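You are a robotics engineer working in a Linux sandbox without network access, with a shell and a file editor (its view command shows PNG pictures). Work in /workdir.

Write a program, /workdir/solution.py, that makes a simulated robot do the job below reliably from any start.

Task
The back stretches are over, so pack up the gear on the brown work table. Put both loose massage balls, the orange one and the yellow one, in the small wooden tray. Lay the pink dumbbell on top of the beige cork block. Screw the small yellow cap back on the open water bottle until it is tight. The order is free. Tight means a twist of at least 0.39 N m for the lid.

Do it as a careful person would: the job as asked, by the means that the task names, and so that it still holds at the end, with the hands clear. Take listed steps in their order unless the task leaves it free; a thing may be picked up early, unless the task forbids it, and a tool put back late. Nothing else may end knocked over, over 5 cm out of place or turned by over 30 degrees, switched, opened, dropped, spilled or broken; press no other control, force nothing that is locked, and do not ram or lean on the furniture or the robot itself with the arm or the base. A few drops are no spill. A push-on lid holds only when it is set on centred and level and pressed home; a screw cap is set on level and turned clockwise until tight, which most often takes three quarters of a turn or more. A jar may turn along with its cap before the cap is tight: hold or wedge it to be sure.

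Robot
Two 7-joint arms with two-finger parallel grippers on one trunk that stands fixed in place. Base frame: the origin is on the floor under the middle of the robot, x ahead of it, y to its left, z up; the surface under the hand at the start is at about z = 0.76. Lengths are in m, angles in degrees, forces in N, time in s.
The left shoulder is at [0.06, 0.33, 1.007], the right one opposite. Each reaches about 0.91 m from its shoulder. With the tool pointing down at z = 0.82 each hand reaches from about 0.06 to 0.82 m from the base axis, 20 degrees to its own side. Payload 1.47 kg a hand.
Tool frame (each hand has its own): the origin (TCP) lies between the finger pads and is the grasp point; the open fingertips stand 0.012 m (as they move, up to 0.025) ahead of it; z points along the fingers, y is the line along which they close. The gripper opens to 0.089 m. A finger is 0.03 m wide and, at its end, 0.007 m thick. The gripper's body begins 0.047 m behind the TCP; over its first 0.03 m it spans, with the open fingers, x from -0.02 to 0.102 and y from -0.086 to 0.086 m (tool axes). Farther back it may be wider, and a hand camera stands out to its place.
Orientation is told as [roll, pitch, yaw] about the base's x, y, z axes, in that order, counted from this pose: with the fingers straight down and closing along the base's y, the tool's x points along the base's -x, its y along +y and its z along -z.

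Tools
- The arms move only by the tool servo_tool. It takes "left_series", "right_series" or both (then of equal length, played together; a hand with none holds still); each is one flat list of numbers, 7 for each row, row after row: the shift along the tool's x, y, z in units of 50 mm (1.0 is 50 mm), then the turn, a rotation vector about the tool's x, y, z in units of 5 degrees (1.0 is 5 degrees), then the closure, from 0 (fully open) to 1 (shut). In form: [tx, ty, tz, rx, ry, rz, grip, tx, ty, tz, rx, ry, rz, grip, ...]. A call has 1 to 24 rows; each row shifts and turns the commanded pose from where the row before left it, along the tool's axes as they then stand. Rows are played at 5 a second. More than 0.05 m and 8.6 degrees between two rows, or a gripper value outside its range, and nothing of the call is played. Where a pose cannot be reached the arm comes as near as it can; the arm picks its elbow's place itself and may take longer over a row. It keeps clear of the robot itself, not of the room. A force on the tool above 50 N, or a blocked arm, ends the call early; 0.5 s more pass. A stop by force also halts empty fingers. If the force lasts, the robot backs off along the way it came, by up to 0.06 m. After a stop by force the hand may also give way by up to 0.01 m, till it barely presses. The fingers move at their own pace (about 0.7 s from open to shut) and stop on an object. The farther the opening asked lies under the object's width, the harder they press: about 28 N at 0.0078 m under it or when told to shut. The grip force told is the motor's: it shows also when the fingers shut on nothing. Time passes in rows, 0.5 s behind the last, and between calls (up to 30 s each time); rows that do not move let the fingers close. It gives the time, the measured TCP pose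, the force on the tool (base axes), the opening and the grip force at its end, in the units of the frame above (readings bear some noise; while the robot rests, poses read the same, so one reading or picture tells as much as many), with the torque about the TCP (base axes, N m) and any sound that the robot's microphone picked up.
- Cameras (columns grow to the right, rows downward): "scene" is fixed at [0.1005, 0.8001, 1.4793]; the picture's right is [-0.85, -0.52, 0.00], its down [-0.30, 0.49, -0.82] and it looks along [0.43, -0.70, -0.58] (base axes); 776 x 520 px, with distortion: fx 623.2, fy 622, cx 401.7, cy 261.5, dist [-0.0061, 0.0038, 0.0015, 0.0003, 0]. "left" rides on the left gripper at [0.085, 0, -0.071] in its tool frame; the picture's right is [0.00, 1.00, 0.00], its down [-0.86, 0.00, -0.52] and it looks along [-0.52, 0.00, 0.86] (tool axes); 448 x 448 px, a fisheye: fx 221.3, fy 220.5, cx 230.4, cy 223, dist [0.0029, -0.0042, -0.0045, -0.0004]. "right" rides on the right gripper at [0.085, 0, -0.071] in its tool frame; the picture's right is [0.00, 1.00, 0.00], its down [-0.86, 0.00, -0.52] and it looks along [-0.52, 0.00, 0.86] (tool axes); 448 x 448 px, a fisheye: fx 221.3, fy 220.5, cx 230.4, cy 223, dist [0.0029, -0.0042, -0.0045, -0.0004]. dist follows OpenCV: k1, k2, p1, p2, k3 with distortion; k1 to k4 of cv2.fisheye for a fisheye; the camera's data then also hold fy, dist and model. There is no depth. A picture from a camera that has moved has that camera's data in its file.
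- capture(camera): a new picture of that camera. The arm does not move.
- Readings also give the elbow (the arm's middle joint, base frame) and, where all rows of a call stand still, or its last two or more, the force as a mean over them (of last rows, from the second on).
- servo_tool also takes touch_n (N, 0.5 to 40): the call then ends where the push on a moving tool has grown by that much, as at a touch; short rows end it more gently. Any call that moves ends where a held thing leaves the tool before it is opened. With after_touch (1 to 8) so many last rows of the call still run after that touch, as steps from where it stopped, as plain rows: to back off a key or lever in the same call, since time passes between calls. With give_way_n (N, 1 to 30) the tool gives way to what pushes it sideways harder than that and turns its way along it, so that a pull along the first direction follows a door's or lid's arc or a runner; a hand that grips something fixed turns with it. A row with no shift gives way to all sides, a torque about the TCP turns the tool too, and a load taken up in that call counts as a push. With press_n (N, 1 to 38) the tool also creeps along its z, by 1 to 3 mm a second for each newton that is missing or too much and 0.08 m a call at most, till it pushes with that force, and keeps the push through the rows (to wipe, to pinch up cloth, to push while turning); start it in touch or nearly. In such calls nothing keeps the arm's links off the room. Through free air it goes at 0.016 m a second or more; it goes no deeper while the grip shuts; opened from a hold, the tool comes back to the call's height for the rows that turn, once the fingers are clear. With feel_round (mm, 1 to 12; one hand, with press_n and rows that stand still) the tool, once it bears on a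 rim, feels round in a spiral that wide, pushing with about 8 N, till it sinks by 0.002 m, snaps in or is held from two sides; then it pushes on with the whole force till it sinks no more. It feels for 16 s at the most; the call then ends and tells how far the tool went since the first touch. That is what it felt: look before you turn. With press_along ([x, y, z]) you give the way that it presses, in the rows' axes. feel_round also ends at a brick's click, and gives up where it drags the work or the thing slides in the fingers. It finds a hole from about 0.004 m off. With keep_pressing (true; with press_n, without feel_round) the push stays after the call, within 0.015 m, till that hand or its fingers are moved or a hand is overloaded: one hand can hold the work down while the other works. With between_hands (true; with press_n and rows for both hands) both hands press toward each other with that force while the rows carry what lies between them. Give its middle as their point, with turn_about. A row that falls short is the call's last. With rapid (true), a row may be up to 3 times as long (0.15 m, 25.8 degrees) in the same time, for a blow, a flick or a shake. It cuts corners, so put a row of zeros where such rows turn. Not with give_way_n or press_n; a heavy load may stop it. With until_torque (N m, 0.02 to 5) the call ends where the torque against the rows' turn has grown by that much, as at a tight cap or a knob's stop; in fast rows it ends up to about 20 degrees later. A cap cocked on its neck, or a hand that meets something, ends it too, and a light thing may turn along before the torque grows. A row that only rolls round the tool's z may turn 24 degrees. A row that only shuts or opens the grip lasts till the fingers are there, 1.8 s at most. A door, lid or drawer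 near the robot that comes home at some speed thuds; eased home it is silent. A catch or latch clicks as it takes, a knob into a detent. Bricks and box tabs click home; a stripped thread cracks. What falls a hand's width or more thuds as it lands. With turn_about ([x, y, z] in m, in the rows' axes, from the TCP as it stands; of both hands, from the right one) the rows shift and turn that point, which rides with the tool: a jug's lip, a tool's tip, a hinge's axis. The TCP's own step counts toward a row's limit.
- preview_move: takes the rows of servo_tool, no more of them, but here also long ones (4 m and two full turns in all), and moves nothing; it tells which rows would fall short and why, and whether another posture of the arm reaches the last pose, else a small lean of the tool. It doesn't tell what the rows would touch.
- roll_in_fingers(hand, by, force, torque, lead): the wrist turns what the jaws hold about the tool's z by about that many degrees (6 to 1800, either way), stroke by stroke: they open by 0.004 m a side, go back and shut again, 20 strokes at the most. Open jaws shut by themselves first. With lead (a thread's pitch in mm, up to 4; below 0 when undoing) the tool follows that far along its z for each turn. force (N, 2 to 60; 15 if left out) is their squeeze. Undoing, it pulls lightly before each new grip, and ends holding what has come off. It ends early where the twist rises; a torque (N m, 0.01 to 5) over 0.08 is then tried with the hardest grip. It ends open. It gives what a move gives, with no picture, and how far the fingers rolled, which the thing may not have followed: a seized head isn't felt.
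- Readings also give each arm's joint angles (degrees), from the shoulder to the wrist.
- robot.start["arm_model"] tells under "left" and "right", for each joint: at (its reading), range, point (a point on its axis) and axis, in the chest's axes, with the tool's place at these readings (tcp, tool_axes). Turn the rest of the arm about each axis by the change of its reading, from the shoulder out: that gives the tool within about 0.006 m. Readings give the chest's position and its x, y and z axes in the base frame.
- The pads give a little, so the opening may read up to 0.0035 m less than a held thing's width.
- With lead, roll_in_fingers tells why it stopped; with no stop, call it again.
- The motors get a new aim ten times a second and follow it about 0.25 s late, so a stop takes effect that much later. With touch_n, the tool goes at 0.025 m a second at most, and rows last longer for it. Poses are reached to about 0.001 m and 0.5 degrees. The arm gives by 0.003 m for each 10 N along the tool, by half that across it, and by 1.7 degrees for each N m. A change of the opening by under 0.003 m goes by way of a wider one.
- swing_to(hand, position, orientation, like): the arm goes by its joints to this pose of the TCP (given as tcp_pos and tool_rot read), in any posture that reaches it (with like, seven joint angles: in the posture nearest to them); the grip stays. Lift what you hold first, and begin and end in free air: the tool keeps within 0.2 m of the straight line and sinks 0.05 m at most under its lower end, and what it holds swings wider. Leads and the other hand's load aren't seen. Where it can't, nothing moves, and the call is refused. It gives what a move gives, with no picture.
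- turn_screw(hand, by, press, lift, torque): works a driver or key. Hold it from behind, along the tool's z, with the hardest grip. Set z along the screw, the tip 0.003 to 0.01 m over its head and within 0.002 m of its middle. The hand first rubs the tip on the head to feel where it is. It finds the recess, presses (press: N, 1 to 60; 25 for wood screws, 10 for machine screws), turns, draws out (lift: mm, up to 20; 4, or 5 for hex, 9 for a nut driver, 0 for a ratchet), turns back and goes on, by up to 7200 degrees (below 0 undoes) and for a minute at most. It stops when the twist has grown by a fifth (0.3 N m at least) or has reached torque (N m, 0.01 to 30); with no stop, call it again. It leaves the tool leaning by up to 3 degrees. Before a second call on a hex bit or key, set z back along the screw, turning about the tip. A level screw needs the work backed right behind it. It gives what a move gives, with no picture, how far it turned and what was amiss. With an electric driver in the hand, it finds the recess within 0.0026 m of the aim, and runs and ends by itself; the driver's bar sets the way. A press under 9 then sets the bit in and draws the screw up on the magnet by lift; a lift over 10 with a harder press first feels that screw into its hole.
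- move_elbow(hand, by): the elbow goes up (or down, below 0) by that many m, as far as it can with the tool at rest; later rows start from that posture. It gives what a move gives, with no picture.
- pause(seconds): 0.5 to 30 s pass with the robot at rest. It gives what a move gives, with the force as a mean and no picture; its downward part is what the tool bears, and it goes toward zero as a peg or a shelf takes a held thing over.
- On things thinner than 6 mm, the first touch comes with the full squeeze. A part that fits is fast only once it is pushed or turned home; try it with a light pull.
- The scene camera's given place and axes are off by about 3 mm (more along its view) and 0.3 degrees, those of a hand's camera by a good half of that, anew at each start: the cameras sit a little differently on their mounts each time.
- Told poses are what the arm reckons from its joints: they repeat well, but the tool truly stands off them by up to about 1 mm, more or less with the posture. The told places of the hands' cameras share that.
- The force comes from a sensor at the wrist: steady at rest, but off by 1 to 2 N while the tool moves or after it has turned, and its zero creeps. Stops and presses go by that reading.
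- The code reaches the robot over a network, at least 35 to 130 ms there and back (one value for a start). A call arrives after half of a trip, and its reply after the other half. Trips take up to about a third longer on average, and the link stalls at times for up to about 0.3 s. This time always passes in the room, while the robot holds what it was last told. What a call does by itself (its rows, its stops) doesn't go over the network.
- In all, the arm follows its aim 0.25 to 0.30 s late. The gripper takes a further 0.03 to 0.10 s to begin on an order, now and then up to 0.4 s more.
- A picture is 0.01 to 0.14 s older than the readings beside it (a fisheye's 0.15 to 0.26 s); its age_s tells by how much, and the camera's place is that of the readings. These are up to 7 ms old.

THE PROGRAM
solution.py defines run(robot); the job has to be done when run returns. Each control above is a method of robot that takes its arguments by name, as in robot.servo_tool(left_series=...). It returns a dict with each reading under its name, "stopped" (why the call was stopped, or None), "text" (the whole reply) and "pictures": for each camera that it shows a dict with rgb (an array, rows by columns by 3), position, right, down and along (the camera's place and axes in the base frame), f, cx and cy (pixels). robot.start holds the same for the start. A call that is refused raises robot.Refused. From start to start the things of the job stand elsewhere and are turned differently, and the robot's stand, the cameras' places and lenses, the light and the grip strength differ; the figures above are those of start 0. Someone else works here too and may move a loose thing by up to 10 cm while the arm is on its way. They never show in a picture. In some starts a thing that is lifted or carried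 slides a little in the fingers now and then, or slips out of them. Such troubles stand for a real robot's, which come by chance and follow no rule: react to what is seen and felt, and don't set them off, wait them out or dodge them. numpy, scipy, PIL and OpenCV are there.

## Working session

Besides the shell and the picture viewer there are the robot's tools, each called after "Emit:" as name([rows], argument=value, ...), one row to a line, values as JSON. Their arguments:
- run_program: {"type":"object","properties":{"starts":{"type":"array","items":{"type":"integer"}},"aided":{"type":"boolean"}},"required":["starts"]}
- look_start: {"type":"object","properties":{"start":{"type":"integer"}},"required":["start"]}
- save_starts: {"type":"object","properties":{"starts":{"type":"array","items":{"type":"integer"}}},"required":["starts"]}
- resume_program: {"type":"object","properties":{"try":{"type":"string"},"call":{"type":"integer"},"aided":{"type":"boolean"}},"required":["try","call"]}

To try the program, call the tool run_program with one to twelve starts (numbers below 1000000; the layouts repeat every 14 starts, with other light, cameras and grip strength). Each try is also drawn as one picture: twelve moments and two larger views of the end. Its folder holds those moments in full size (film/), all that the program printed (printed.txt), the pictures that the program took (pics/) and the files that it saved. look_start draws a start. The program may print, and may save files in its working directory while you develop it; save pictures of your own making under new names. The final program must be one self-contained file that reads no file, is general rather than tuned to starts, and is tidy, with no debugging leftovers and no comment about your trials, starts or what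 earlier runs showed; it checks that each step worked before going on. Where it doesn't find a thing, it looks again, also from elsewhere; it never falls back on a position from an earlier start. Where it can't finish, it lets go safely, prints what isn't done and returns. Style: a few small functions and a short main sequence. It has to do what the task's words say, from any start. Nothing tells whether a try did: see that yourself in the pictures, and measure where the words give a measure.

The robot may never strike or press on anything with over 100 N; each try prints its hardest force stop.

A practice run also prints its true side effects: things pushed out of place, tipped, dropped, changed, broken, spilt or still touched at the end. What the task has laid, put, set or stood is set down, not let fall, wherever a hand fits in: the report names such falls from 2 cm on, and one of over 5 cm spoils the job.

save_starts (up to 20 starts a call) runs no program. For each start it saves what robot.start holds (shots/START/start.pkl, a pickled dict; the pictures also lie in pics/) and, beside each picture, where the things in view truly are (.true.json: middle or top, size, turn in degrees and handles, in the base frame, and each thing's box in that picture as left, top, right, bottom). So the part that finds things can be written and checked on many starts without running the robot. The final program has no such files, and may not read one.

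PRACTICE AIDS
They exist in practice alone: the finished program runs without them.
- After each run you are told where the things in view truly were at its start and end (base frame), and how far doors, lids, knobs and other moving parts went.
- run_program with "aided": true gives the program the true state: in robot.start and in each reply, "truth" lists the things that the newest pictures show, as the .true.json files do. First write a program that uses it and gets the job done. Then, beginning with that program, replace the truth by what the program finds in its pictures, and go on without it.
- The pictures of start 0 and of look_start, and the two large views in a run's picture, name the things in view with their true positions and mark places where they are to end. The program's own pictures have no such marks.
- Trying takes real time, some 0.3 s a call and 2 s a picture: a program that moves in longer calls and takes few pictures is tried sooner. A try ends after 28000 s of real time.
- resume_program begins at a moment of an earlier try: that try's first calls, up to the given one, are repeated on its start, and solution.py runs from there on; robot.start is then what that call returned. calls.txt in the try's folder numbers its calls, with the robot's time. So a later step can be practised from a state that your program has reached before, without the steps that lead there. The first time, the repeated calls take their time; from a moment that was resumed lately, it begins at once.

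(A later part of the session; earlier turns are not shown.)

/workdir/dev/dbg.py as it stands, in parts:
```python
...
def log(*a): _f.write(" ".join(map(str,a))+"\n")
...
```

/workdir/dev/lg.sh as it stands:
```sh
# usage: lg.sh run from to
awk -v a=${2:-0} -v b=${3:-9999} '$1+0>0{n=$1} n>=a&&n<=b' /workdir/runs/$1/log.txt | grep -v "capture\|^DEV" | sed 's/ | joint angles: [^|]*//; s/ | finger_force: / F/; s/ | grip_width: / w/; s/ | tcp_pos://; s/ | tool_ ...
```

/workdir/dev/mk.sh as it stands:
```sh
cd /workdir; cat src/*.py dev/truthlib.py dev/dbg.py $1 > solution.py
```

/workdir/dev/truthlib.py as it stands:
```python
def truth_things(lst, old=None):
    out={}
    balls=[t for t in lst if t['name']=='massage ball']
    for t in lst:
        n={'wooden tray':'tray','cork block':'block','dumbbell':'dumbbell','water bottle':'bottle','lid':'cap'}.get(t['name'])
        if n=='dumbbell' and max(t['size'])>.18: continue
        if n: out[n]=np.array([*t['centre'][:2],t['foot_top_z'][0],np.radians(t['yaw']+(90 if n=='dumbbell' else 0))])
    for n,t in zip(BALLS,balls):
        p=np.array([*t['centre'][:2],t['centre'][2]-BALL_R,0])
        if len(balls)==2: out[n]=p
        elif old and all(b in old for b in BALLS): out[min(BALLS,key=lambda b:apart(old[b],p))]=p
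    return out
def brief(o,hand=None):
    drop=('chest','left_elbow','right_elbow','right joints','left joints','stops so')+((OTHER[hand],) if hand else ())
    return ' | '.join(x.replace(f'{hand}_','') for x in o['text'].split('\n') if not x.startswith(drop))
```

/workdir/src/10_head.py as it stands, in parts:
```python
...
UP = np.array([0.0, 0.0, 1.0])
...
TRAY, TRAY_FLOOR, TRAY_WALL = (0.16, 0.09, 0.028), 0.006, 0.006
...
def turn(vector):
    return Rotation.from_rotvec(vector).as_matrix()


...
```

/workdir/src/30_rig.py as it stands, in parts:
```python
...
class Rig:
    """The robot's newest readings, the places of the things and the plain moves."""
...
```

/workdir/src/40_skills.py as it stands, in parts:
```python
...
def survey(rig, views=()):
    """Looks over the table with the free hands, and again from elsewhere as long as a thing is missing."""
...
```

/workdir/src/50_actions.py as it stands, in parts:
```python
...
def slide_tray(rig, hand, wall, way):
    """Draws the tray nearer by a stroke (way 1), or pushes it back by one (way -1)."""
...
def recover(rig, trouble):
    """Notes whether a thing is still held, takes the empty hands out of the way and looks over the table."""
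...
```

Emit:
run_program(starts=[196,210,238,207,221,235], aided=true)

```text
start 196: the program ran to its end; ended at 365 s after 220 calls; force stops 0; side effects: none; picture: runs/030_start196/film.png
truly, at the start (base frame, m): massage ball middle [0.437, 0.127, 0.791], turned 27.0 degrees; wooden tray middle [0.89, -0.028, 0.774], turned -89.0 degrees; massage ball middle [0.869, -0.224, 0.791], turned 93.0 degrees; dumbbell middle [0.701, 0.261, 0.785], turned 45.0 degrees; cork block middle [0.508, 0.328, 0.798], turned 95.0 degrees; water bottle middle [0.55, 0.086, 0.866], turned -107.0 degrees
truly, at the end (base frame, m): massage ball middle [0.855, 0.017, 0.797], turned 55.0 degrees; wooden tray middle [0.862, -0.021, 0.774], turned -80.0 degrees; massage ball middle [0.867, -0.054, 0.797], turned 134.0 degrees; dumbbell middle [0.509, 0.329, 0.861], turned 5.0 degrees; cork block middle [0.508, 0.328, 0.798], turned 95.0 degrees; water bottle middle [0.551, 0.086, 0.866], turned -107.0 degrees; timer dial middle [0.453, -0.378, 0.843], turned to 0.0 degrees (shut 0.0, open 240.0); timer start button middle [0.383, -0.378, 0.83], slid to -0.0 (shut 0.0, open 0.002); hold timer middle [0.42, -0.38, 0.795], turned 180.0 degrees; massager power button middle [0.48, -0.53, 0.821], slid to -0.0 (shut 0.0, open 0.002); right massage head middle [0.413, -0.575, 0.832], turned to 0.0 degrees (shut 0.0, open 360.0); lid middle [0.551, 0.086, 0.97], turned -65.0 degrees; left massage head middle [0.541, -0.575, 0.832], turned to -0.0 degrees (shut 0.0, open 360.0); back massager middle [0.48, -0.57, 0.79], turned 180.0 degrees
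truly, parts that move: timer dial turns from 0 (shut) to 240 (open) degrees: 0 at the start, 0 to 0 on the way, 0 at the end; timer start button slides from 0 (shut) to 2 (open) mm: -0 at the start, -0 to -0 on the way, -0 at the end; massager power button slides from 0 (shut) to 2 (open) mm: -0 at the start, -0 to -0 on the way, -0 at the end; right massage head turns from 0 (shut) to 360 (open) degrees: 0 at the start, 0 to 0 on the way, 0 at the end; left massage head turns from 0 (shut) to 360 (open) degrees: -0 at the start, -0 to -0 on the way, -0 at the end
Looking again, since the dumbbell is not where it was.
Looking again, since the tray is not where it was.
The gear is packed up.

start 210: the program ran to its end; ended at 292 s after 168 calls; force stops 0; side effects: ball tray was pushed out of place; picture: runs/030_start210/film.png
truly, at the start (base frame, m): massage ball middle [0.437, 0.127, 0.791], turned 27.0 degrees; wooden tray middle [0.89, -0.028, 0.774], turned -89.0 degrees; massage ball middle [0.869, -0.224, 0.791], turned 93.0 degrees; dumbbell middle [0.701, 0.261, 0.785], turned 45.0 degrees; cork block middle [0.508, 0.328, 0.798], turned 95.0 degrees; water bottle middle [0.55, 0.086, 0.866], turned -107.0 degrees; lid middle [0.52, -0.17, 0.766], turned -90.0 degrees; timer dial middle [0.453, -0.378, 0.843], turned to 0.0 degrees (shut 0.0, open 240.0); timer start button middle [0.383, -0.378, 0.83], slid to -0.0 (shut 0.0, open 0.002); hold timer middle [0.42, -0.38, 0.795], turned -180.0 degrees
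truly, at the end (base frame, m): massage ball middle [0.778, -0.068, 0.797], turned 97.0 degrees; wooden tray middle [0.772, -0.036, 0.774], turned -82.0 degrees; massage ball middle [0.775, 0.009, 0.797], turned 39.0 degrees; dumbbell middle [0.511, 0.33, 0.861], turned 5.0 degrees; cork block middle [0.508, 0.328, 0.798], turned 95.0 degrees; water bottle middle [0.55, 0.086, 0.866], turned -107.0 degrees; timer dial middle [0.453, -0.378, 0.843], turned to 0.0 degrees (shut 0.0, open 240.0); timer start button middle [0.383, -0.378, 0.83], slid to -0.0 (shut 0.0, open 0.002); hold timer middle [0.42, -0.38, 0.795], turned -180.0 degrees; massager power button middle [0.48, -0.53, 0.821], slid to -0.0 (shut 0.0, open 0.002); right massage head middle [0.413, -0.575, 0.832], turned to 0.0 degrees (shut 0.0, open 360.0); lid middle [0.55, 0.086, 0.97], turned -64.0 degrees; left massage head middle [0.541, -0.575, 0.832], turned to -0.0 degrees (shut 0.0, open 360.0); back massager middle [0.48, -0.57, 0.79], turned 180.0 degrees
truly, parts that move: timer dial turns from 0 (shut) to 240 (open) degrees: 0 at the start, 0 to 0 on the way, 0 at the end; timer start button slides from 0 (shut) to 2 (open) mm: -0 at the start, -0 to -0 on the way, -0 at the end; massager power button slides from 0 (shut) to 2 (open) mm: -0 at the start, -0 to -0 on the way, -0 at the end; right massage head turns from 0 (shut) to 360 (open) degrees: 0 at the start, 0 to 0 on the way, 0 at the end; left massage head turns from 0 (shut) to 360 (open) degrees: -0 at the start, -0 to -0 on the way, -0 at the end
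Looking again, since the tray is not where it was.
The gear is packed up.

start 238: the program ran to its end; ended at 296 s after 181 calls; force stops 0; side effects: none; picture: runs/030_start238/film.png
truly, at the start (base frame, m): massage ball middle [0.437, 0.127, 0.791], turned 27.0 degrees; wooden tray middle [0.89, -0.028, 0.774], turned -89.0 degrees; massage ball middle [0.869, -0.224, 0.791], turned 93.0 degrees; dumbbell middle [0.701, 0.261, 0.785], turned 45.0 degrees; cork block middle [0.508, 0.328, 0.798], turned 95.0 degrees; water bottle middle [0.55, 0.086, 0.866], turned -107.0 degrees; lid middle [0.52, -0.17, 0.766], turned -90.0 degrees
truly, at the end (base frame, m): massage ball middle [0.854, 0.002, 0.797], turned -9.0 degrees; wooden tray middle [0.862, -0.025, 0.774], turned -83.0 degrees; massage ball middle [0.867, -0.064, 0.797], turned 116.0 degrees; dumbbell middle [0.509, 0.33, 0.861], turned 5.0 degrees; cork block middle [0.508, 0.328, 0.798], turned 95.0 degrees; water bottle middle [0.552, 0.087, 0.866], turned -107.0 degrees; timer dial middle [0.453, -0.378, 0.843], turned to 0.0 degrees (shut 0.0, open 240.0); timer start button middle [0.383, -0.378, 0.83], slid to -0.0 (shut 0.0, open 0.002); hold timer middle [0.42, -0.38, 0.795], turned 180.0 degrees; massager power button middle [0.48, -0.53, 0.821], slid to -0.0 (shut 0.0, open 0.002); right massage head middle [0.413, -0.575, 0.832], turned to 0.0 degrees (shut 0.0, open 360.0); lid middle [0.552, 0.087, 0.97], turned -60.0 degrees; left massage head middle [0.541, -0.575, 0.832], turned to -0.0 degrees (shut 0.0, open 360.0); back massager middle [0.48, -0.57, 0.79], turned 180.0 degrees
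truly, parts that move: timer dial turns from 0 (shut) to 240 (open) degrees: 0 at the start, 0 to 0 on the way, 0 at the end; timer start button slides from 0 (shut) to 2 (open) mm: -0 at the start, -0 to -0 on the way, -0 at the end; massager power button slides from 0 (shut) to 2 (open) mm: -0 at the start, -0 to -0 on the way, -0 at the end; right massage head turns from 0 (shut) to 360 (open) degrees: 0 at the start, 0 to 0 on the way, 0 at the end; left massage head turns from 0 (shut) to 360 (open) degrees: -0 at the start, -0 to -0 on the way, -0 at the end
Looking again, since the left hand did not arrive: stopped in row 7 (left hand): the held thing left the tool; the commanded pose is now the measured one.
The gear is packed up.

start 207: the program ran to its end; ended at 292 s after 172 calls; force stops 0; side effects: none; picture: runs/030_start207/film.png
truly, at the start (base frame, m): massage ball middle [0.517, -0.077, 0.791], turned -166.0 degrees; wooden tray middle [0.898, -0.049, 0.774], turned 161.0 degrees; massage ball middle [0.495, -0.291, 0.791], turned -96.0 degrees; dumbbell middle [0.684, -0.073, 0.785], turned -127.0 degrees; cork block middle [0.523, 0.098, 0.798], turned 169.0 degrees; water bottle middle [0.591, -0.341, 0.866], turned 46.0 degrees; timer dial middle [0.453, -0.428, 0.843], turned to 0.0 degrees (shut 0.0, open 240.0); timer start button middle [0.383, -0.428, 0.83], slid to -0.0 (shut 0.0, open 0.002); hold timer middle [0.42, -0.43, 0.795], turned 180.0 degrees; lid middle [0.52, -0.22, 0.766], turned -90.0 degrees; massager power button middle [0.48, -0.58, 0.821], slid to -0.0 (shut 0.0, open 0.002)
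truly, at the end (base frame, m): massage ball middle [0.891, -0.051, 0.797], turned 129.0 degrees; wooden tray middle [0.858, -0.041, 0.774], turned 161.0 degrees; massage ball middle [0.82, -0.028, 0.797], turned 168.0 degrees; dumbbell middle [0.523, 0.099, 0.861], turned -101.0 degrees; cork block middle [0.523, 0.098, 0.798], turned 169.0 degrees; water bottle middle [0.589, -0.342, 0.866], turned 48.0 degrees; lid middle [0.589, -0.342, 0.97], turned 87.0 degrees; timer dial middle [0.453, -0.428, 0.843], turned to 0.0 degrees (shut 0.0, open 240.0); timer start button middle [0.383, -0.428, 0.83], slid to -0.0 (shut 0.0, open 0.002); hold timer middle [0.42, -0.43, 0.795], turned 180.0 degrees; massager power button middle [0.48, -0.58, 0.821], slid to -0.0 (shut 0.0, open 0.002); right massage head middle [0.413, -0.625, 0.832], turned to 0.0 degrees (shut 0.0, open 360.0); left massage head middle [0.541, -0.625, 0.832], turned to -0.0 degrees (shut 0.0, open 360.0); back massager middle [0.48, -0.62, 0.79], turned 180.0 degrees
truly, parts that move: timer dial turns from 0 (shut) to 240 (open) degrees: 0 at the start, 0 to 0 on the way, 0 at the end; timer start button slides from 0 (shut) to 2 (open) mm: -0 at the start, -0 to -0 on the way, -0 at the end; massager power button slides from 0 (shut) to 2 (open) mm: -0 at the start, -0 to -0 on the way, -0 at the end; left massage head turns from 0 (shut) to 360 (open) degrees: -0 at the start, -0 to -0 on the way, -0 at the end; right massage head turns from 0 (shut) to 360 (open) degrees: 0 at the start, 0 to 0 on the way, 0 at the end
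The gear is packed up.

start 221: the program ran to its end; ended at 299 s after 172 calls; force stops 0; side effects: none; picture: runs/030_start221/film.png
truly, at the start (base frame, m): massage ball middle [0.517, -0.077, 0.791], turned -166.0 degrees; wooden tray middle [0.898, -0.049, 0.774], turned 161.0 degrees; massage ball middle [0.495, -0.291, 0.791], turned -96.0 degrees; dumbbell middle [0.684, -0.073, 0.785], turned -127.0 degrees; cork block middle [0.523, 0.098, 0.798], turned 169.0 degrees; water bottle middle [0.591, -0.341, 0.866], turned 46.0 degrees; timer start button middle [0.383, -0.428, 0.83], slid to -0.0 (shut 0.0, open 0.002); timer dial middle [0.453, -0.428, 0.843], turned to 0.0 degrees (shut 0.0, open 240.0); hold timer middle [0.42, -0.43, 0.795], turned 180.0 degrees
truly, at the end (base frame, m): massage ball middle [0.897, -0.049, 0.797], turned 129.0 degrees; wooden tray middle [0.864, -0.04, 0.774], turned 161.0 degrees; massage ball middle [0.827, -0.027, 0.797], turned 168.0 degrees; dumbbell middle [0.522, 0.098, 0.861], turned -101.0 degrees; cork block middle [0.523, 0.098, 0.798], turned 169.0 degrees; water bottle middle [0.59, -0.341, 0.866], turned 50.0 degrees; lid middle [0.59, -0.341, 0.97], turned 87.0 degrees; timer dial middle [0.453, -0.428, 0.843], turned to 0.0 degrees (shut 0.0, open 240.0); timer start button middle [0.383, -0.428, 0.83], slid to -0.0 (shut 0.0, open 0.002); hold timer middle [0.42, -0.43, 0.795], turned 180.0 degrees; massager power button middle [0.48, -0.58, 0.821], slid to -0.0 (shut 0.0, open 0.002); right massage head middle [0.413, -0.625, 0.832], turned to 0.0 degrees (shut 0.0, open 360.0); left massage head middle [0.541, -0.625, 0.832], turned to -0.0 degrees (shut 0.0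, open 360.0); back massager middle [0.48, -0.62, 0.79], turned 180.0 degrees
truly, parts that move: timer start button slides from 0 (shut) to 2 (open) mm: -0 at the start, -0 to -0 on the way, -0 at the end; timer dial turns from 0 (shut) to 240 (open) degrees: 0 at the start, 0 to 0 on the way, 0 at the end; left massage head turns from 0 (shut) to 360 (open) degrees: -0 at the start, -0 to -0 on the way, -0 at the end; massager power button slides from 0 (shut) to 2 (open) mm: -0 at the start, -0 to -0 on the way, -0 at the end; right massage head turns from 0 (shut) to 360 (open) degrees: 0 at the start, 0 to 0 on the way, 0 at the end
The gear is packed up.

start 235: the program ran to its end; ended at 312 s after 200 calls; force stops 0; side effects: none; picture: runs/030_start235/film.png
truly, at the start (base frame, m): massage ball middle [0.517, -0.077, 0.791], turned -166.0 degrees; wooden tray middle [0.898, -0.049, 0.774], turned 161.0 degrees; massage ball middle [0.495, -0.291, 0.791], turned -96.0 degrees; dumbbell middle [0.684, -0.073, 0.785], turned -127.0 degrees; cork block middle [0.523, 0.098, 0.798], turned 169.0 degrees; water bottle middle [0.591, -0.341, 0.866], turned 46.0 degrees; timer start button middle [0.383, -0.428, 0.83], slid to -0.0 (shut 0.0, open 0.002); lid middle [0.52, -0.22, 0.766], turned -90.0 degrees; timer dial middle [0.453, -0.428, 0.843], turned to 0.0 degrees (shut 0.0, open 240.0)
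truly, at the end (base frame, m): massage ball middle [0.868, -0.041, 0.797], turned 128.0 degrees; wooden tray middle [0.834, -0.028, 0.774], turned 161.0 degrees; massage ball middle [0.799, -0.018, 0.797], turned 167.0 degrees; dumbbell middle [0.522, 0.099, 0.861], turned -101.0 degrees; cork block middle [0.523, 0.098, 0.798], turned 169.0 degrees; water bottle middle [0.591, -0.341, 0.866], turned 47.0 degrees; lid middle [0.591, -0.341, 0.97], turned 86.0 degrees; timer dial middle [0.453, -0.428, 0.843], turned to 0.0 degrees (shut 0.0, open 240.0); timer start button middle [0.383, -0.428, 0.83], slid to -0.0 (shut 0.0, open 0.002); hold timer middle [0.42, -0.43, 0.795], turned -180.0 degrees; massager power button middle [0.48, -0.58, 0.821], slid to -0.0 (shut 0.0, open 0.002); right massage head middle [0.413, -0.625, 0.832], turned to 0.0 degrees (shut 0.0, open 360.0); left massage head middle [0.541, -0.625, 0.832], turned to -0.0 degrees (shut 0.0, open 360.0); back massager middle [0.48, -0.62, 0.79], turned 180.0 degrees
truly, parts that move: timer start button slides from 0 (shut) to 2 (open) mm: -0 at the start, -0 to -0 on the way, -0 at the end; timer dial turns from 0 (shut) to 240 (open) degrees: 0 at the start, 0 to 0 on the way, 0 at the end; massager power button slides from 0 (shut) to 2 (open) mm: -0 at the start, -0 to -0 on the way, -0 at the end; right massage head turns from 0 (shut) to 360 (open) degrees: 0 at the start, 0 to 0 on the way, 0 at the end; left massage head turns from 0 (shut) to 360 (open) degrees: -0 at the start, -0 to -0 on the way, -0 at the end
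Looking again, since the tray is not where it was.
Looking again, since the right hand did not arrive: stopped in row 9 (right hand): the held thing left the tool; the commanded pose is now the measured one.
The gear is packed up.
```

```bash
cd /workdir && for r in 196 210 238 207 221 235; do echo == $r; sh dev/lg.sh 030_start$r 0 400 | grep "tray\|PRINT\|touch_n': 12" | cut -c1-150; done
```

```text
== 196
 FIND tray [ 0.8927 -0.0257 0.76 1.5711] 0.9 err [2.7 2.3 0. ] -1.0
 FIT tray [ 0.8931 -0.0263 0.76 1.5769] 0.78 err [3.1 1.7 0. ] -0.6
25 sv right {'touch_n': 12} 2 @42.0 [0.8269,-0.0282,0.8095] [-0.2,40.0,-158.9] f [0.0,0.4,0.5] t [0.02,-0.05,-0.02] w0.0028 F0.0
 FIT tray [ 0.8659 -0.0245 0.76 1.6835] 0.77 err [2.9 1.5 0. ] -0.5
 FIT tray [ 0.8654 -0.0248 0.76 1.6862] 0.76 err [2.4 1.2 0. ] -0.4
38 sv right {'touch_n': 12} 2 @63.3 [0.8013,-0.0319,0.8115] [0.0,34.2,-158.9] f [0.3,-0.6,1.2] t [0.03,-0.02,0.01] w0.0028 F0.1
 FIT tray [ 0.8392 -0.0245 0.76 1.7802] 0.76 err [2.2 1.5 0. ] -0.0
 FIT tray [ 0.8385 -0.0215 0.76 1.7882] 0.83 err [1.5 4.5 0. ] 0.5
 FIT tray [ 0.8376 -0.0207 0.76 1.8002] 0.56 err [1.6 3.3 0. ] 1.1
 FIT tray [ 0.8366 -0.0192 0.76 1.7698] 0.83 err [0.6 4.8 0. ] -0.6
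 FIT tray [ 0.836 -0.0173 0.76 1.7635] 0.38 err [0. 6.7 0. ] -1.0
PRINT Looking again,since the dumbbell is not where it was.
 FIND tray [ 0.8387 -0.0213 0.76 1.7774] 1.22 err [2.7 2.7 0. ] -0.2
 FIT tray [ 0.8393 -0.0219 0.76 1.7718] 0.47 err [3.3 2.1 0. ] -0.5
181 sv right {'touch_n': 12} 2 @316.2 [0.7938,-0.025,0.7974] [-0.1,20.0,-157.1] f [-1.2,-0.1,-0.6] t [0.05,-0.04,0.0] w0.0021 F0.1
 FIT tray [ 0.8677 -0.0206 0.76 1.7176] 0.28 err [5.7 0.4 0. ] -1.6
PRINT Looking again,since the tray is not where it was.
 FIND tray [ 0.8657 -0.0199 0.76 1.7394] 1.07 err [3.7 1.1 0. ] -0.3
 FIND tray [ 0.8646 -0.0191 0.76 1.7448] 1.18 err [2.6 1.9 0. ] -0.0
PRINT The gear is packed up.
== 210
 FIND tray [ 0.8927 -0.0286 0.76 1.578 ] 0.91 err [ 2.7 -0.6 0. ] -0.6
 FIT tray [ 0.8914 -0.0289 0.76 1.5848] 0.83 err [ 1.4 -0.9 0. ] -0.2
25 sv right {'touch_n': 12} 2 @42.1 [0.8244,-0.0309,0.8094] [-0.2,40.0,-159.2] f [0.0,0.2,-0.2] t [-0.02,-0.02,-0.02] w0.0016 F0.0
 FIT tray [ 0.8084 -0.0302 0.76 1.2471] 0.33 err [32.4 -1.2 0. ] -24.5
PRINT Looking again,since the tray is not where it was.
 FIND tray [ 0.7784 -0.028 0.76 1.6671] 0.9 err [2.4 1. 0. ] -0.5
 FIT tray [ 0.778 -0.026 0.76 1.6742] 0.89 err [2. 3. 0.] -0.1
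 FIT tray [ 0.7782 -0.031 0.76 1.6642] 0.68 err [1.2 3. 0. ] 0.4
 FIT tray [ 0.7777 -0.0352 0.76 1.6591] 0.61 err [ 0.7 -1.2 0. ] 0.1
 FIT tray [ 0.7728 -0.0327 0.76 1.6898] 0.44 err [0.8 3.3 0. ] -1.2
 FIND tray [ 0.7742 -0.035 0.76 1.7081] 1.26 err [2.2 1. 0. ] -0.1
PRINT The gear is packed up.
== 238
 FIND tray [ 0.8913 -0.0268 0.76 1.5782] 0.91 err [1.3 1.2 0. ] -0.6
 FIT tray [ 0.8922 -0.0283 0.76 1.582 ] 0.81 err [ 2.2 -0.3 0. ] -0.4
25 sv right {'touch_n': 12} 2 @42.3 [0.8255,-0.0287,0.8104] [-0.3,40.0,-159.6] f [0.5,0.0,0.1] t [0.05,-0.01,0.02] w0.0015 F0.1
 FIT tray [ 0.864 -0.0245 0.76 1.6924] 0.8 err [2. 0.5 0. ] -0.0
 FIT tray [ 0.8644 -0.0235 0.76 1.7037] 0.87 err [2.4 1.5 0. ] 0.6
 FIT tray [ 0.8635 -0.0278 0.76 1.6997] 0.61 err [ 1.5 -2.8 0. ] 0.4
 FIT tray [ 0.8634 -0.0222 0.76 1.6869] 0.83 err [1.4 2.8 0. ] -0.4
 FIT tray [ 0.8622 -0.022 0.76 1.6838] 0.45 err [0.2 3. 0. ] -0.5
PRINT Looking again,since the left hand did not arrive: row 7 (left hand): the held thing left the tool
 FIND tray [ 0.8632 -0.0226 0.76 1.6826] 1.25 err [1.2 2.4 0. ] -0.6
 FIND tray [ 0.8634 -0.0233 0.76 1.6815] 1.2 err [1.4 1.7 0. ] -0.7
PRINT The gear is packed up.
== 207
 FIND tray [ 0.9014 -0.0483 0.76 2.8031] 0.91 err [3.4 0.7 0. ] -0.4
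 FIT tray [ 0.8993 -0.0492 0.76 2.8168] 0.85 err [ 1.3 -0.2 0. ] 0.4
25 sv right {'touch_n': 12} 2 @41.1 [0.8049,-0.018,0.811] [0.0,36.0,-157.9] f [0.1,-0.5,0.6] t [0.06,0.02,0.02] w0.0011 F0.1
 FIT tray [ 0.8689 -0.0378 0.76 2.8192] 0.85 err [1.9 0.2 0. ] -0.5
 FIT tray [ 0.8687 -0.0379 0.76 2.8304] 0.85 err [1.7 0.1 0. ] 0.2
38 sv right {'touch_n': 12} 2 @62.0 [0.7761,-0.0078,0.8116] [-0.1,30.2,-156.9] f [0.1,-0.3,0.2] t [0.03,0.04,0.02] w0.0011 F0.1
 FIT tray [ 0.838 -0.0277 0.76 2.844 ] 0.86 err [1. 0.3 0. ] -0.1
 FIT tray [ 0.8377 -0.027 0.76 2.8242] 0.85 err [0.7 1. 0. ] -1.2
 FIT tray [ 0.8367 -0.0266 0.76 2.8577] 0.59 err [-0.3 1.4 0. ] 0.7
 FIT tray [ 0.8384 -0.0264 0.76 2.8547] 0.76 err [1.4 1.6 0. ] 0.6
 FIT tray [ 0.8355 -0.0295 0.76 2.8414] 0.46 err [0.5 1.5 0. ] 0.8
 FIT tray [ 0.8362 -0.0309 0.76 2.8491] 0.47 err [1.2 0.1 0. ] 1.2
153 sv right {'touch_n': 12} 2 @270.9 [0.765,-0.0041,0.7975] [-0.2,19.9,-152.9] f [-0.4,0.5,0.1] t [-0.04,-0.01,-0.01] w0.0025 F0.0
 FIT tray [ 0.8575 -0.0402 0.76 2.8224] 0.4 err [-0.5 0.8 0. ] 0.7
 FIND tray [ 0.8604 -0.0403 0.76 2.8107] 1.18 err [2.4 0.7 0. ] 0.0
PRINT The gear is packed up.
== 221
 FIND tray [ 0.8967 -0.0465 0.76 2.809 ] 0.91 err [-1.3 2.5 0. ] -0.1
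 FIT tray [ 0.8976 -0.0477 0.76 2.82 ] 0.85 err [-0.4 1.3 0. ] 0.6
25 sv right {'touch_n': 12} 2 @43.4 [0.8034,-0.0168,0.8103] [0.5,34.1,-157.7] f [0.4,0.2,0.5] t [0.0,-0.04,-0.04] w0.0015 F0.0
 FIT tray [ 0.8691 -0.0372 0.76 2.8242] 0.86 err [-0.9 1.8 0. ] -0.2
 FIT tray [ 0.8686 -0.0371 0.76 2.8227] 0.85 err [-1.4 1.9 0. ] -0.3
38 sv right {'touch_n': 12} 2 @65.1 [0.776,-0.0061,0.8098] [-0.1,30.0,-157.4] f [1.0,-0.6,1.4] t [0.03,0.05,0.0] w0.0015 F0.1
 FIT tray [ 0.8397 -0.0269 0.76 2.8396] 0.85 err [-0.3 2.1 0. ] -0.3
 FIT tray [ 0.8397 -0.0232 0.76 2.8169] 0.84 err [-0.3 5.8 0. ] -1.6
 FIT tray [ 0.8397 -0.026 0.76 2.8295] 0.59 err [-2.3 3. 0. ] -0.9
 FIT tray [ 0.8409 -0.0275 0.76 2.8427] 0.78 err [-1.1 1.5 0. ] -0.1
 FIT tray [ 0.8406 -0.0289 0.76 2.8491] 0.47 err [-1.4 2.1 0. ] 0.2
 FIT tray [ 0.8409 -0.029 0.76 2.8457] 0.5 err [-1.1 2. 0. ] 0.0
153 sv right {'touch_n': 12} 2 @274.2 [0.7693,-0.0005,0.7969] [0.2,20.0,-153.3] f [-1.5,0.4,0.3] t [-0.01,0.03,0.02] w0.002 F0.0
 FIT tray [ 0.8632 -0.0386 0.76 2.8232] 0.42 err [-0.8 1.4 0. ] 0.8
 FIND tray [ 0.8624 -0.0372 0.76 2.811 ] 1.25 err [-1.6 2.8 0. ] 0.1
PRINT The gear is packed up.
== 235
 FIND tray [ 0.899 -0.0471 0.76 2.8061] 0.92 err [1. 1.9 0. ] -0.2
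 FIT tray [ 0.9004 -0.0507 0.76 2.812 ] 0.83 err [ 2.4 -1.7 0. ] 0.1
25 sv right {'touch_n': 12} 2 @40.8 [0.8064,-0.0192,0.8108] [-0.1,33.9,-158.3] f [0.0,0.4,-0.1] t [-0.04,0.0,-0.03] w0.002 F0.0
 FIT tray [ 0.8336 -0.0281 0.76 2.8024] 0.81 err [ 1.6 -1.1 0. ] -0.4
PRINT Looking again,since the tray is not where it was.
 FIND tray [ 0.8341 -0.0265 0.76 2.7922] 0.91 err [2.1 0.5 0. ] -1.0
 FIT tray [ 0.8339 -0.0236 0.76 2.7798] 0.81 err [1.9 3.4 0. ] -1.7
 FIT tray [ 0.8324 -0.0282 0.76 2.7996] 0.56 err [-1.6 -0.2 0. ] -0.6
 FIT tray [ 0.8337 -0.0287 0.76 2.8022] 0.76 err [-0.3 -0.7 0. ] -0.4
 FIT tray [ 0.8334 -0.029 0.76 2.8083] 0.43 err [-0.6 -1. 0. ] -0.1
PRINT Looking again,since the right hand did not arrive: row 9 (right hand): the held thing left the tool
 FIND tray [ 0.8365 -0.0268 0.76 2.7971] 1.21 err [2.5 1.2 0. ] -0.7
 FIND tray [ 0.8352 -0.0258 0.76 2.7962] 1.17 err [1.2 2.2 0. ] -0.8
PRINT The gear is packed up.
```

View /workdir/runs/030_start210/film.png

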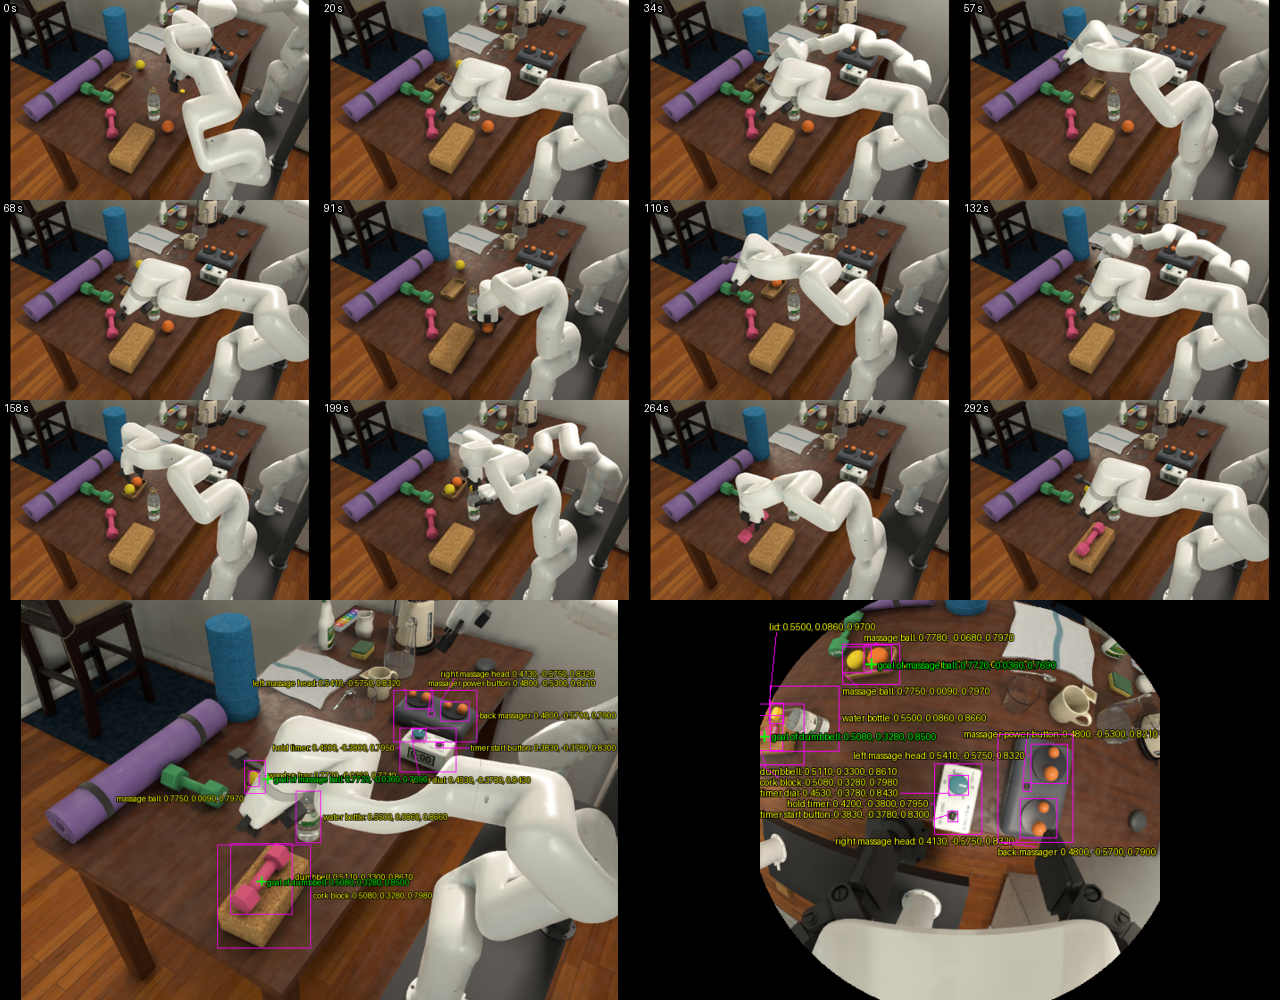

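```bash
cd /workdir && for r in 030_start210 030_start235 029_start235 030_start238; do echo == $r; sh dev/lg.sh $r 20 30 | cut -c1-220; done; echo; sh dev/lg.sh 029_start221 20 31 | cut -c1-220; echo 154;  sh dev/lg.sh 028_start154 17 34 | cut -c1-220; sed -n 22,30p runs/030_start210/calls.txt; ls runs/030_start210 runs/030_start210/film | head -70 | tr '\n' ' '; grep -n "def brief" -A8 dev/truthlib.py
```

```text
== 030_start210
20 swing_to right 0 @31.2 [0.7061,-0.3056,1.1082] [2.2,31.6,-165.6] f [-1.4,-0.6,0.1] t [0.1,-0.17,0.04] w0.0016 F0.0
21 swing_to right 0 @33.8 [0.838,-0.0392,0.8767] [-0.2,40.1,-159.7] f [-1.2,-0.4,-0.4] t [0.08,-0.18,0.02] w0.0016 F0.0
 FIT tray [ 0.8914 -0.0289 0.76 1.5848] 0.83 err [ 1.4 -0.9 0. ] -0.2
24 sv right {'touch_n': 4} 3 @39.3 [0.8598,-0.0307,0.8104] [-0.1,40.1,-159.2] f [1.2,-0.7,2.5] t [-0.01,-0.03,-0.02] w0.0012 F0.1
25 sv right {'touch_n': 12} 2 @42.1 [0.8244,-0.0309,0.8094] [-0.2,40.0,-159.2] f [0.0,0.2,-0.2] t [-0.02,-0.02,-0.02] w0.0016 F0.0
26 sv right 1 @43.1 [0.8299,-0.0304,0.8303] [0.5,39.9,-158.8] f [-0.3,0.1,0.4] t [-0.03,-0.02,-0.03] w0.0016 F0.0
27 sv right 4 @44.5 [0.8083,-0.0392,0.8957] [0.5,39.8,-158.8] f [-0.1,0.0,-0.2] t [0.01,-0.04,-0.01] w0.0016 F0.1
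 FIT tray [ 0.8084 -0.0302 0.76 1.2471] 0.33 err [32.4 -1.2 0. ] -24.5
PRINT Looking again,since the tray is not where it was.
== 030_start235
20 swing_to right 0 @30.9 [0.6917,-0.2977,1.1079] [1.2,28.5,-165.4] f [0.1,-2.0,-3.5] t [0.43,-0.43,0.16] w0.002 F0.2
21 swing_to right 0 @33.4 [0.8192,-0.0353,0.8783] [-0.1,34.1,-158.8] f [0.8,-1.9,-3.2] t [0.44,-0.36,0.2] w0.002 F0.1
 FIT tray [ 0.9004 -0.0507 0.76 2.812 ] 0.83 err [ 2.4 -1.7 0. ] 0.1
24 sv right {'touch_n': 4} 3 @38.8 [0.8399,-0.0299,0.8099] [-0.1,33.9,-158.3] f [-0.6,-0.3,-0.2] t [0.05,-0.08,0.0] w0.002 F0.0
25 sv right {'touch_n': 12} 2 @40.8 [0.8064,-0.0192,0.8108] [-0.1,33.9,-158.3] f [0.0,0.4,-0.1] t [-0.04,0.0,-0.03] w0.002 F0.0
26 sv right 1 @41.9 [0.8117,-0.0207,0.8304] [0.3,34.3,-158.6] f [0.2,-0.3,0.0] t [0.05,0.01,0.04] w0.002 F0.0
27 sv right 4 @43.4 [0.7928,-0.0281,0.8964] [0.3,34.3,-158.5] f [0.0,0.1,0.5] t [-0.02,0.03,-0.01] w0.002 F0.1
 FIT tray [ 0.8336 -0.0281 0.76 2.8024] 0.81 err [ 1.6 -1.1 0. ] -0.4
PRINT Looking again,since the tray is not where it was.
== 029_start235
20 swing_to right 0 @31.8 [0.6935,-0.3036,1.1006] [1.6,29.5,-166.0] f [0.0,-2.2,-3.1] t [0.45,-0.43,0.18] w0.002 F0.1
21 swing_to right 0 @34.2 [0.822,-0.0457,0.8702] [0.0,36.0,-159.6] f [0.3,-2.4,-3.4] t [0.5,-0.45,0.23] w0.002 F0.1
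 FIT tray [ 0.8988 -0.0498 0.76 2.8117] 0.83 err [ 0.8 -0.8 0. ] 0.1
24 sv right {'touch_n': 4} 3 @39.6 [0.8402,-0.0382,0.801] [0.0,35.9,-159.0] f [0.0,0.3,-0.2] t [-0.02,-0.02,-0.02] w0.002 F0.1
25 sv right {'touch_n': 12} 2 @41.6 [0.808,-0.0292,0.8031] [0.0,36.0,-159.6] f [0.0,-0.3,-0.5] t [0.06,-0.03,0.03] w0.002 F0.0
26 sv right 1 @42.5 [0.8129,-0.0294,0.8226] [-0.1,36.0,-159.6] f [0.0,0.2,0.2] t [-0.03,0.02,-0.02] w0.002 F0.1
27 sv right 4 @43.9 [0.7926,-0.0367,0.8889] [0.0,36.0,-159.6] f [0.0,-0.1,-0.3] t [0.01,-0.02,0.0] w0.002 F0.1
 FIT tray [ 0.8186 -0.048 0.76 2.8507] 0.74 err [10.6 -5. 0. ] 1.3
PRINT Looking again,since the tray is not where it was.
== 030_start238
20 swing_to right 0 @32.3 [0.7062,-0.3032,1.1064] [1.9,31.3,-165.8] f [-0.6,-0.8,-0.6] t [0.06,-0.1,0.06] w0.0015 F0.0
21 swing_to right 0 @34.8 [0.8369,-0.0371,0.8761] [-0.3,40.1,-159.6] f [-0.4,-1.0,0.1] t [0.05,0.0,0.07] w0.0015 F0.1
 FIT tray [ 0.8922 -0.0283 0.76 1.582 ] 0.81 err [ 2.2 -0.3 0. ] -0.4
24 sv right {'touch_n': 4} 3 @40.3 [0.8605,-0.0308,0.8098] [0.3,40.0,-158.7] f [0.0,0.2,0.1] t [-0.02,0.0,0.0] w0.0015 F0.0
25 sv right {'touch_n': 12} 2 @42.3 [0.8255,-0.0287,0.8104] [-0.3,40.0,-159.6] f [0.5,0.0,0.1] t [0.05,-0.01,0.02] w0.0015 F0.1
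26 sv right 1 @43.2 [0.8302,-0.0319,0.8306] [0.3,40.1,-158.7] f [0.4,0.2,0.1] t [-0.02,0.05,0.0] w0.0015 F0.0
27 sv right 4 @44.8 [0.8086,-0.0398,0.8959] [0.3,40.1,-158.7] f [-0.2,0.0,0.4] t [0.0,0.0,0.0] w0.0015 F0.2
 FIT tray [ 0.864 -0.0245 0.76 1.6924] 0.8 err [2. 0.5 0. ] -0.0
30 swing_to right 0 @47.9 [0.6835,-0.3024,1.1027] [2.5,31.5,-165.4] f [0.1,-0.2,0.2] t [0.03,0.02,0.03] w0.0015 F0.0

20 swing_to right 0 @32.4 [0.691,-0.3045,1.0986] [1.6,29.5,-165.7] f [-0.6,0.3,0.3] t [-0.05,-0.05,0.02] w0.0015 F0.1
21 swing_to right 0 @34.2 [0.8181,-0.0443,0.869] [0.0,35.7,-159.4] f [-1.0,0.2,0.5] t [-0.06,-0.05,0.0] w0.0015 F0.0
 FIT tray [ 0.8974 -0.0477 0.76 2.8151] 0.84 err [-0.6 1.3 0. ] 0.3
24 sv right {'touch_n': 4} 3 @38.9 [0.8399,-0.0376,0.8152] [0.2,36.3,-158.9] f [0.3,0.1,0.6] t [0.0,0.04,0.0] w0.0015 F0.0| row 3 (right hand): TOUCH
PRINT Looking again,since the right hand did not arrive: row 3 (right hand): TOUCH
30 sv right 4 @45.3 [0.8201,-0.0449,0.8825] [0.2,36.3,-158.9] f [0.3,-0.3,0.3] t [0.04,0.04,0.02] w0.0015 F0.1
31 swing_to right 0 @48.0 [0.6902,-0.3011,1.1036] [2.0,29.9,-165.1] f [0.3,-0.4,0.0] t [0.05,0.05,0.03] w0.0015 F0.0
154
 FIND orange ball [0.4365 0.1244 0.76 0. ] 0.82 err [-0.5 -2.6 0.5] 0.0
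 FIND yellow ball [ 0.8683 -0.222 0.76 0. ] 0.86 err [-0.7 2. 0.5] 0.0
 FIND dumbbell [0.6995 0.2627 0.76 2.352 ] 0.83 err [-1.5 1.7 0. ] -0.2
 FIND cap [ 0.5196 -0.1706 0.76 0. ] 0.84 err [-0.4 -0.6 0. ] -0.0
 FIND bottle [0.5496 0.0875 0.76 0. ] 0.59 err [-0.4 1.5 0. ] -0.0
 FIND block [0.5075 0.3306 0.76 1.6628] 0.89 err [-0.5 2.6 0. ] 0.3
 FIND tray [ 0.8898 -0.0268 0.76 1.5808] 0.91 err [-0.2 1.2 0. ] -0.4
19 sv right 2 @29.3 [0.4202,-0.3999,1.1597] [-0.1,25.9,-168.7] f [-0.2,-0.4,-0.3] t [0.05,-0.06,0.03] w0.0017 F0.1
20 swing_to right 0 @31.9 [0.7079,-0.3067,1.1029] [2.4,32.4,-165.9] f [0.0,-0.2,-0.4] t [0.02,-0.05,0.01] w0.0017 F0.0
21 swing_to right 0 @33.6 [0.8381,-0.0416,0.8686] [-0.1,41.8,-159.9] f [0.0,-0.5,0.1] t [0.05,-0.04,0.05] w0.0017 F0.1
 FIT tray [ 0.8901 -0.0289 0.76 1.589 ] 0.83 err [ 0.1 -0.9 0. ] 0.0
24 sv right {'touch_n': 4} 3 @39.1 [0.863,-0.0347,0.8019] [0.0,42.0,-158.8] f [0.2,-0.3,0.1] t [0.02,0.03,0.04] w0.0017 F0.0
25 sv right {'touch_n': 12} 1 @40.8 [0.8346,-0.0344,0.8027] [-0.1,42.1,-159.4] f [-0.1,0.0,-0.1] t [0.01,-0.01,0.0] w0.0017 F0.1
26 sv right 1 @41.6 [0.8377,-0.036,0.8192] [-0.1,41.8,-159.4] f [0.5,0.3,-0.7] t [-0.03,0.02,-0.01] w0.0017 F0.1
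27 sv right 4 @43.1 [0.8146,-0.0445,0.8856] [-0.1,42.0,-159.4] f [-0.1,0.2,-0.1] t [-0.03,-0.01,-0.02] w0.0017 F0.0
 FIT tray [ 0.8434 -0.0209 0.76 0.985 ] 0.01 err [-134.6 -4.9 0. ] -30.6
PRINT Looking again,since the tray is not where it was.
22 34.9 s pause
23 34.9 s capture
24 39.3 s servo_tool
25 42.1 s servo_tool
26 43.1 s servo_tool
27 44.5 s servo_tool
28 45.5 s pause
29 45.6 s capture
30 47.2 s pause
runs/030_start210: c018.npy c051.npy c168.npy calls.txt film film.png log.txt p002.pkl p004.pkl p007.pkl p010.pkl p013.pkl p016.pkl p018.pkl p023.pkl p029.pkl p032.pkl p034.pkl p040.pkl p043.pkl p046.pkl p049.pkl p051.pkl p056.pkl p059.pkl p064.pkl p071.pkl p078.pkl p081.pkl p086.pkl p093.pkl p100.pkl p103.pkl p108.pkl p113.pkl p115.pkl p120.pkl p124.pkl p131.pkl p139.pkl p142.pkl p147.pkl p153.pkl p157.pkl p160.pkl p163.pkl p166.pkl p168.pkl pics printed.txt solution.py  runs/030_start210/film: 00_0s.png 01_20s.png 02_34s.png 03_57s.png 04_68s.png 05_91s.png 06_110s.png 07_132s.png 08_158s.png 09_199s.png 10_264s.png 11_292s.png 13:def brief(o,hand=None):
14-    drop=('chest','left_elbow','right_elbow','right joints','left joints','stops so')+((OTHER[hand],) if hand else ())
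15-    return ' | '.join(x.replace(f'{hand}_','') for x in o['text'].split('\n') if not x.startswith(drop))
```

```bash
cd /workdir && cat dev/truthlib.py | head -12; cat > dev/x_tray.py <<'EOF'

_call2=Rig.call
def call2(self,control,**k):
    o=_call2(self,control,**k)
    if control=='servo_tool':
        t=truth_things(self.robot.capture(camera='right').get('truth',[]),{}).get('tray'); log('   TRAY',t)
    return o
def run(robot):
    rig = Rig(robot)
    survey(rig, [])
    Rig.call=call2
    for i in range(14):
        tray=rig.things['tray']; hand='right'
        walls = np.vstack([way * turn(tray[3] * UP).T[:2] for way in (1, -1)])
        wall = walls[np.argmax(walls @ (rig.arms[hand].shoulder - tray[:3]))]
        try:
            log('STROKE',i,tray)
            slide_tray(rig,hand,wall,1 if tray[0]>0.855 else -1)
        except Trouble as t:
            recover(rig,t)
EOF
sh dev/mk.sh dev/x_tray.py
```

```text
def truth_things(lst, old=None):
    out={}
    balls=[t for t in lst if t['name']=='massage ball']
    for t in lst:
        n={'wooden tray':'tray','cork block':'block','dumbbell':'dumbbell','water bottle':'bottle','lid':'cap'}.get(t['name'])
        if n=='dumbbell' and max(t['size'])>.18: continue
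        if n: out[n]=np.array([*t['centre'][:2],t['foot_top_z'][0],np.radians(t['yaw']+(90 if n=='dumbbell' else 0))])
    for n,t in zip(BALLS,balls):
        p=np.array([*t['centre'][:2],t['centre'][2]-BALL_R,0])
        if len(balls)==2: out[n]=p
        elif old and all(b in old for b in BALLS): out[min(BALLS,key=lambda b:apart(old[b],p))]=p
    return out
```

Emit:
run_program(starts=[210,235], aided=true)

```text
start 210: the program ran to its end; ended at 339 s after 282 calls; force stops 0; side effects: none; picture: runs/031_start210/film.png
truly, at the start (base frame, m): massage ball middle [0.437, 0.127, 0.791], turned 27.0 degrees; wooden tray middle [0.89, -0.028, 0.774], turned -89.0 degrees; massage ball middle [0.869, -0.224, 0.791], turned 93.0 degrees; dumbbell middle [0.701, 0.261, 0.785], turned 45.0 degrees; cork block middle [0.508, 0.328, 0.798], turned 95.0 degrees; water bottle middle [0.55, 0.086, 0.866], turned -107.0 degrees; lid middle [0.52, -0.17, 0.766], turned -90.0 degrees; timer dial middle [0.453, -0.378, 0.843], turned to 0.0 degrees (shut 0.0, open 240.0); timer start button middle [0.383, -0.378, 0.83], slid to -0.0 (shut 0.0, open 0.002); hold timer middle [0.42, -0.38, 0.795], turned -180.0 degrees
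truly, at the end (base frame, m): massage ball middle [0.437, 0.127, 0.791], turned 27.0 degrees; wooden tray middle [0.849, -0.023, 0.774], turned -69.0 degrees; massage ball middle [0.869, -0.224, 0.791], turned 93.0 degrees; dumbbell middle [0.701, 0.261, 0.785], turned 45.0 degrees; cork block middle [0.508, 0.328, 0.798], turned 95.0 degrees; water bottle middle [0.55, 0.086, 0.866], turned -107.0 degrees; timer dial middle [0.453, -0.378, 0.843], turned to 0.0 degrees (shut 0.0, open 240.0); timer start button middle [0.383, -0.378, 0.83], slid to -0.0 (shut 0.0, open 0.002); hold timer middle [0.42, -0.38, 0.795], turned -180.0 degrees; massager power button middle [0.48, -0.53, 0.821], slid to -0.0 (shut 0.0, open 0.002); right massage head middle [0.413, -0.575, 0.832], turned to 0.0 degrees (shut 0.0, open 360.0); left massage head middle [0.541, -0.575, 0.832], turned to -0.0 degrees (shut 0.0, open 360.0); back massager middle [0.48, -0.57, 0.79], turned 180.0 degrees
truly, parts that move: timer dial turns from 0 (shut) to 240 (open) degrees: 0 at the start, 0 to 0 on the way, 0 at the end; timer start button slides from 0 (shut) to 2 (open) mm: -0 at the start, -0 to -0 on the way, -0 at the end; massager power button slides from 0 (shut) to 2 (open) mm: -0 at the start, -0 to -0 on the way, -0 at the end; right massage head turns from 0 (shut) to 360 (open) degrees: 0 at the start, 0 to 0 on the way, 0 at the end; left massage head turns from 0 (shut) to 360 (open) degrees: -0 at the start, -0 to -0 on the way, -0 at the end
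Looking again, since the tray is not where it was.

start 235: the program ran to its end; ended at 308 s after 254 calls; force stops 0; side effects: ball tray was pushed out of place; picture: runs/031_start235/film.png
truly, at the start (base frame, m): massage ball middle [0.517, -0.077, 0.791], turned -166.0 degrees; wooden tray middle [0.898, -0.049, 0.774], turned 161.0 degrees; massage ball middle [0.495, -0.291, 0.791], turned -96.0 degrees; dumbbell middle [0.684, -0.073, 0.785], turned -127.0 degrees; cork block middle [0.523, 0.098, 0.798], turned 169.0 degrees; water bottle middle [0.591, -0.341, 0.866], turned 46.0 degrees; timer start button middle [0.383, -0.428, 0.83], slid to -0.0 (shut 0.0, open 0.002); lid middle [0.52, -0.22, 0.766], turned -90.0 degrees; timer dial middle [0.453, -0.428, 0.843], turned to 0.0 degrees (shut 0.0, open 240.0)
truly, at the end (base frame, m): massage ball middle [0.517, -0.077, 0.791], turned -166.0 degrees; wooden tray middle [0.841, -0.038, 0.774], turned 155.0 degrees; massage ball middle [0.495, -0.291, 0.791], turned -96.0 degrees; dumbbell middle [0.684, -0.073, 0.785], turned -127.0 degrees; cork block middle [0.523, 0.098, 0.798], turned 169.0 degrees; water bottle middle [0.591, -0.341, 0.866], turned 46.0 degrees; timer dial middle [0.453, -0.428, 0.843], turned to 0.0 degrees (shut 0.0, open 240.0); timer start button middle [0.383, -0.428, 0.83], slid to -0.0 (shut 0.0, open 0.002); hold timer middle [0.42, -0.43, 0.795], turned -180.0 degrees; massager power button middle [0.48, -0.58, 0.821], slid to -0.0 (shut 0.0, open 0.002); right massage head middle [0.413, -0.625, 0.832], turned to 0.0 degrees (shut 0.0, open 360.0); left massage head middle [0.541, -0.625, 0.832], turned to -0.0 degrees (shut 0.0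, open 360.0); back massager middle [0.48, -0.62, 0.79], turned 180.0 degrees; lid middle [0.52, -0.22, 0.766], turned -90.0 degrees
truly, parts that move: timer start button slides from 0 (shut) to 2 (open) mm: -0 at the start, -0 to -0 on the way, -0 at the end; timer dial turns from 0 (shut) to 240 (open) degrees: 0 at the start, 0 to 0 on the way, 0 at the end; massager power button slides from 0 (shut) to 2 (open) mm: -0 at the start, -0 to -0 on the way, -0 at the end; right massage head turns from 0 (shut) to 360 (open) degrees: 0 at the start, 0 to 0 on the way, 0 at the end; left massage head turns from 0 (shut) to 360 (open) degrees: -0 at the start, -0 to -0 on the way, -0 at the end
```

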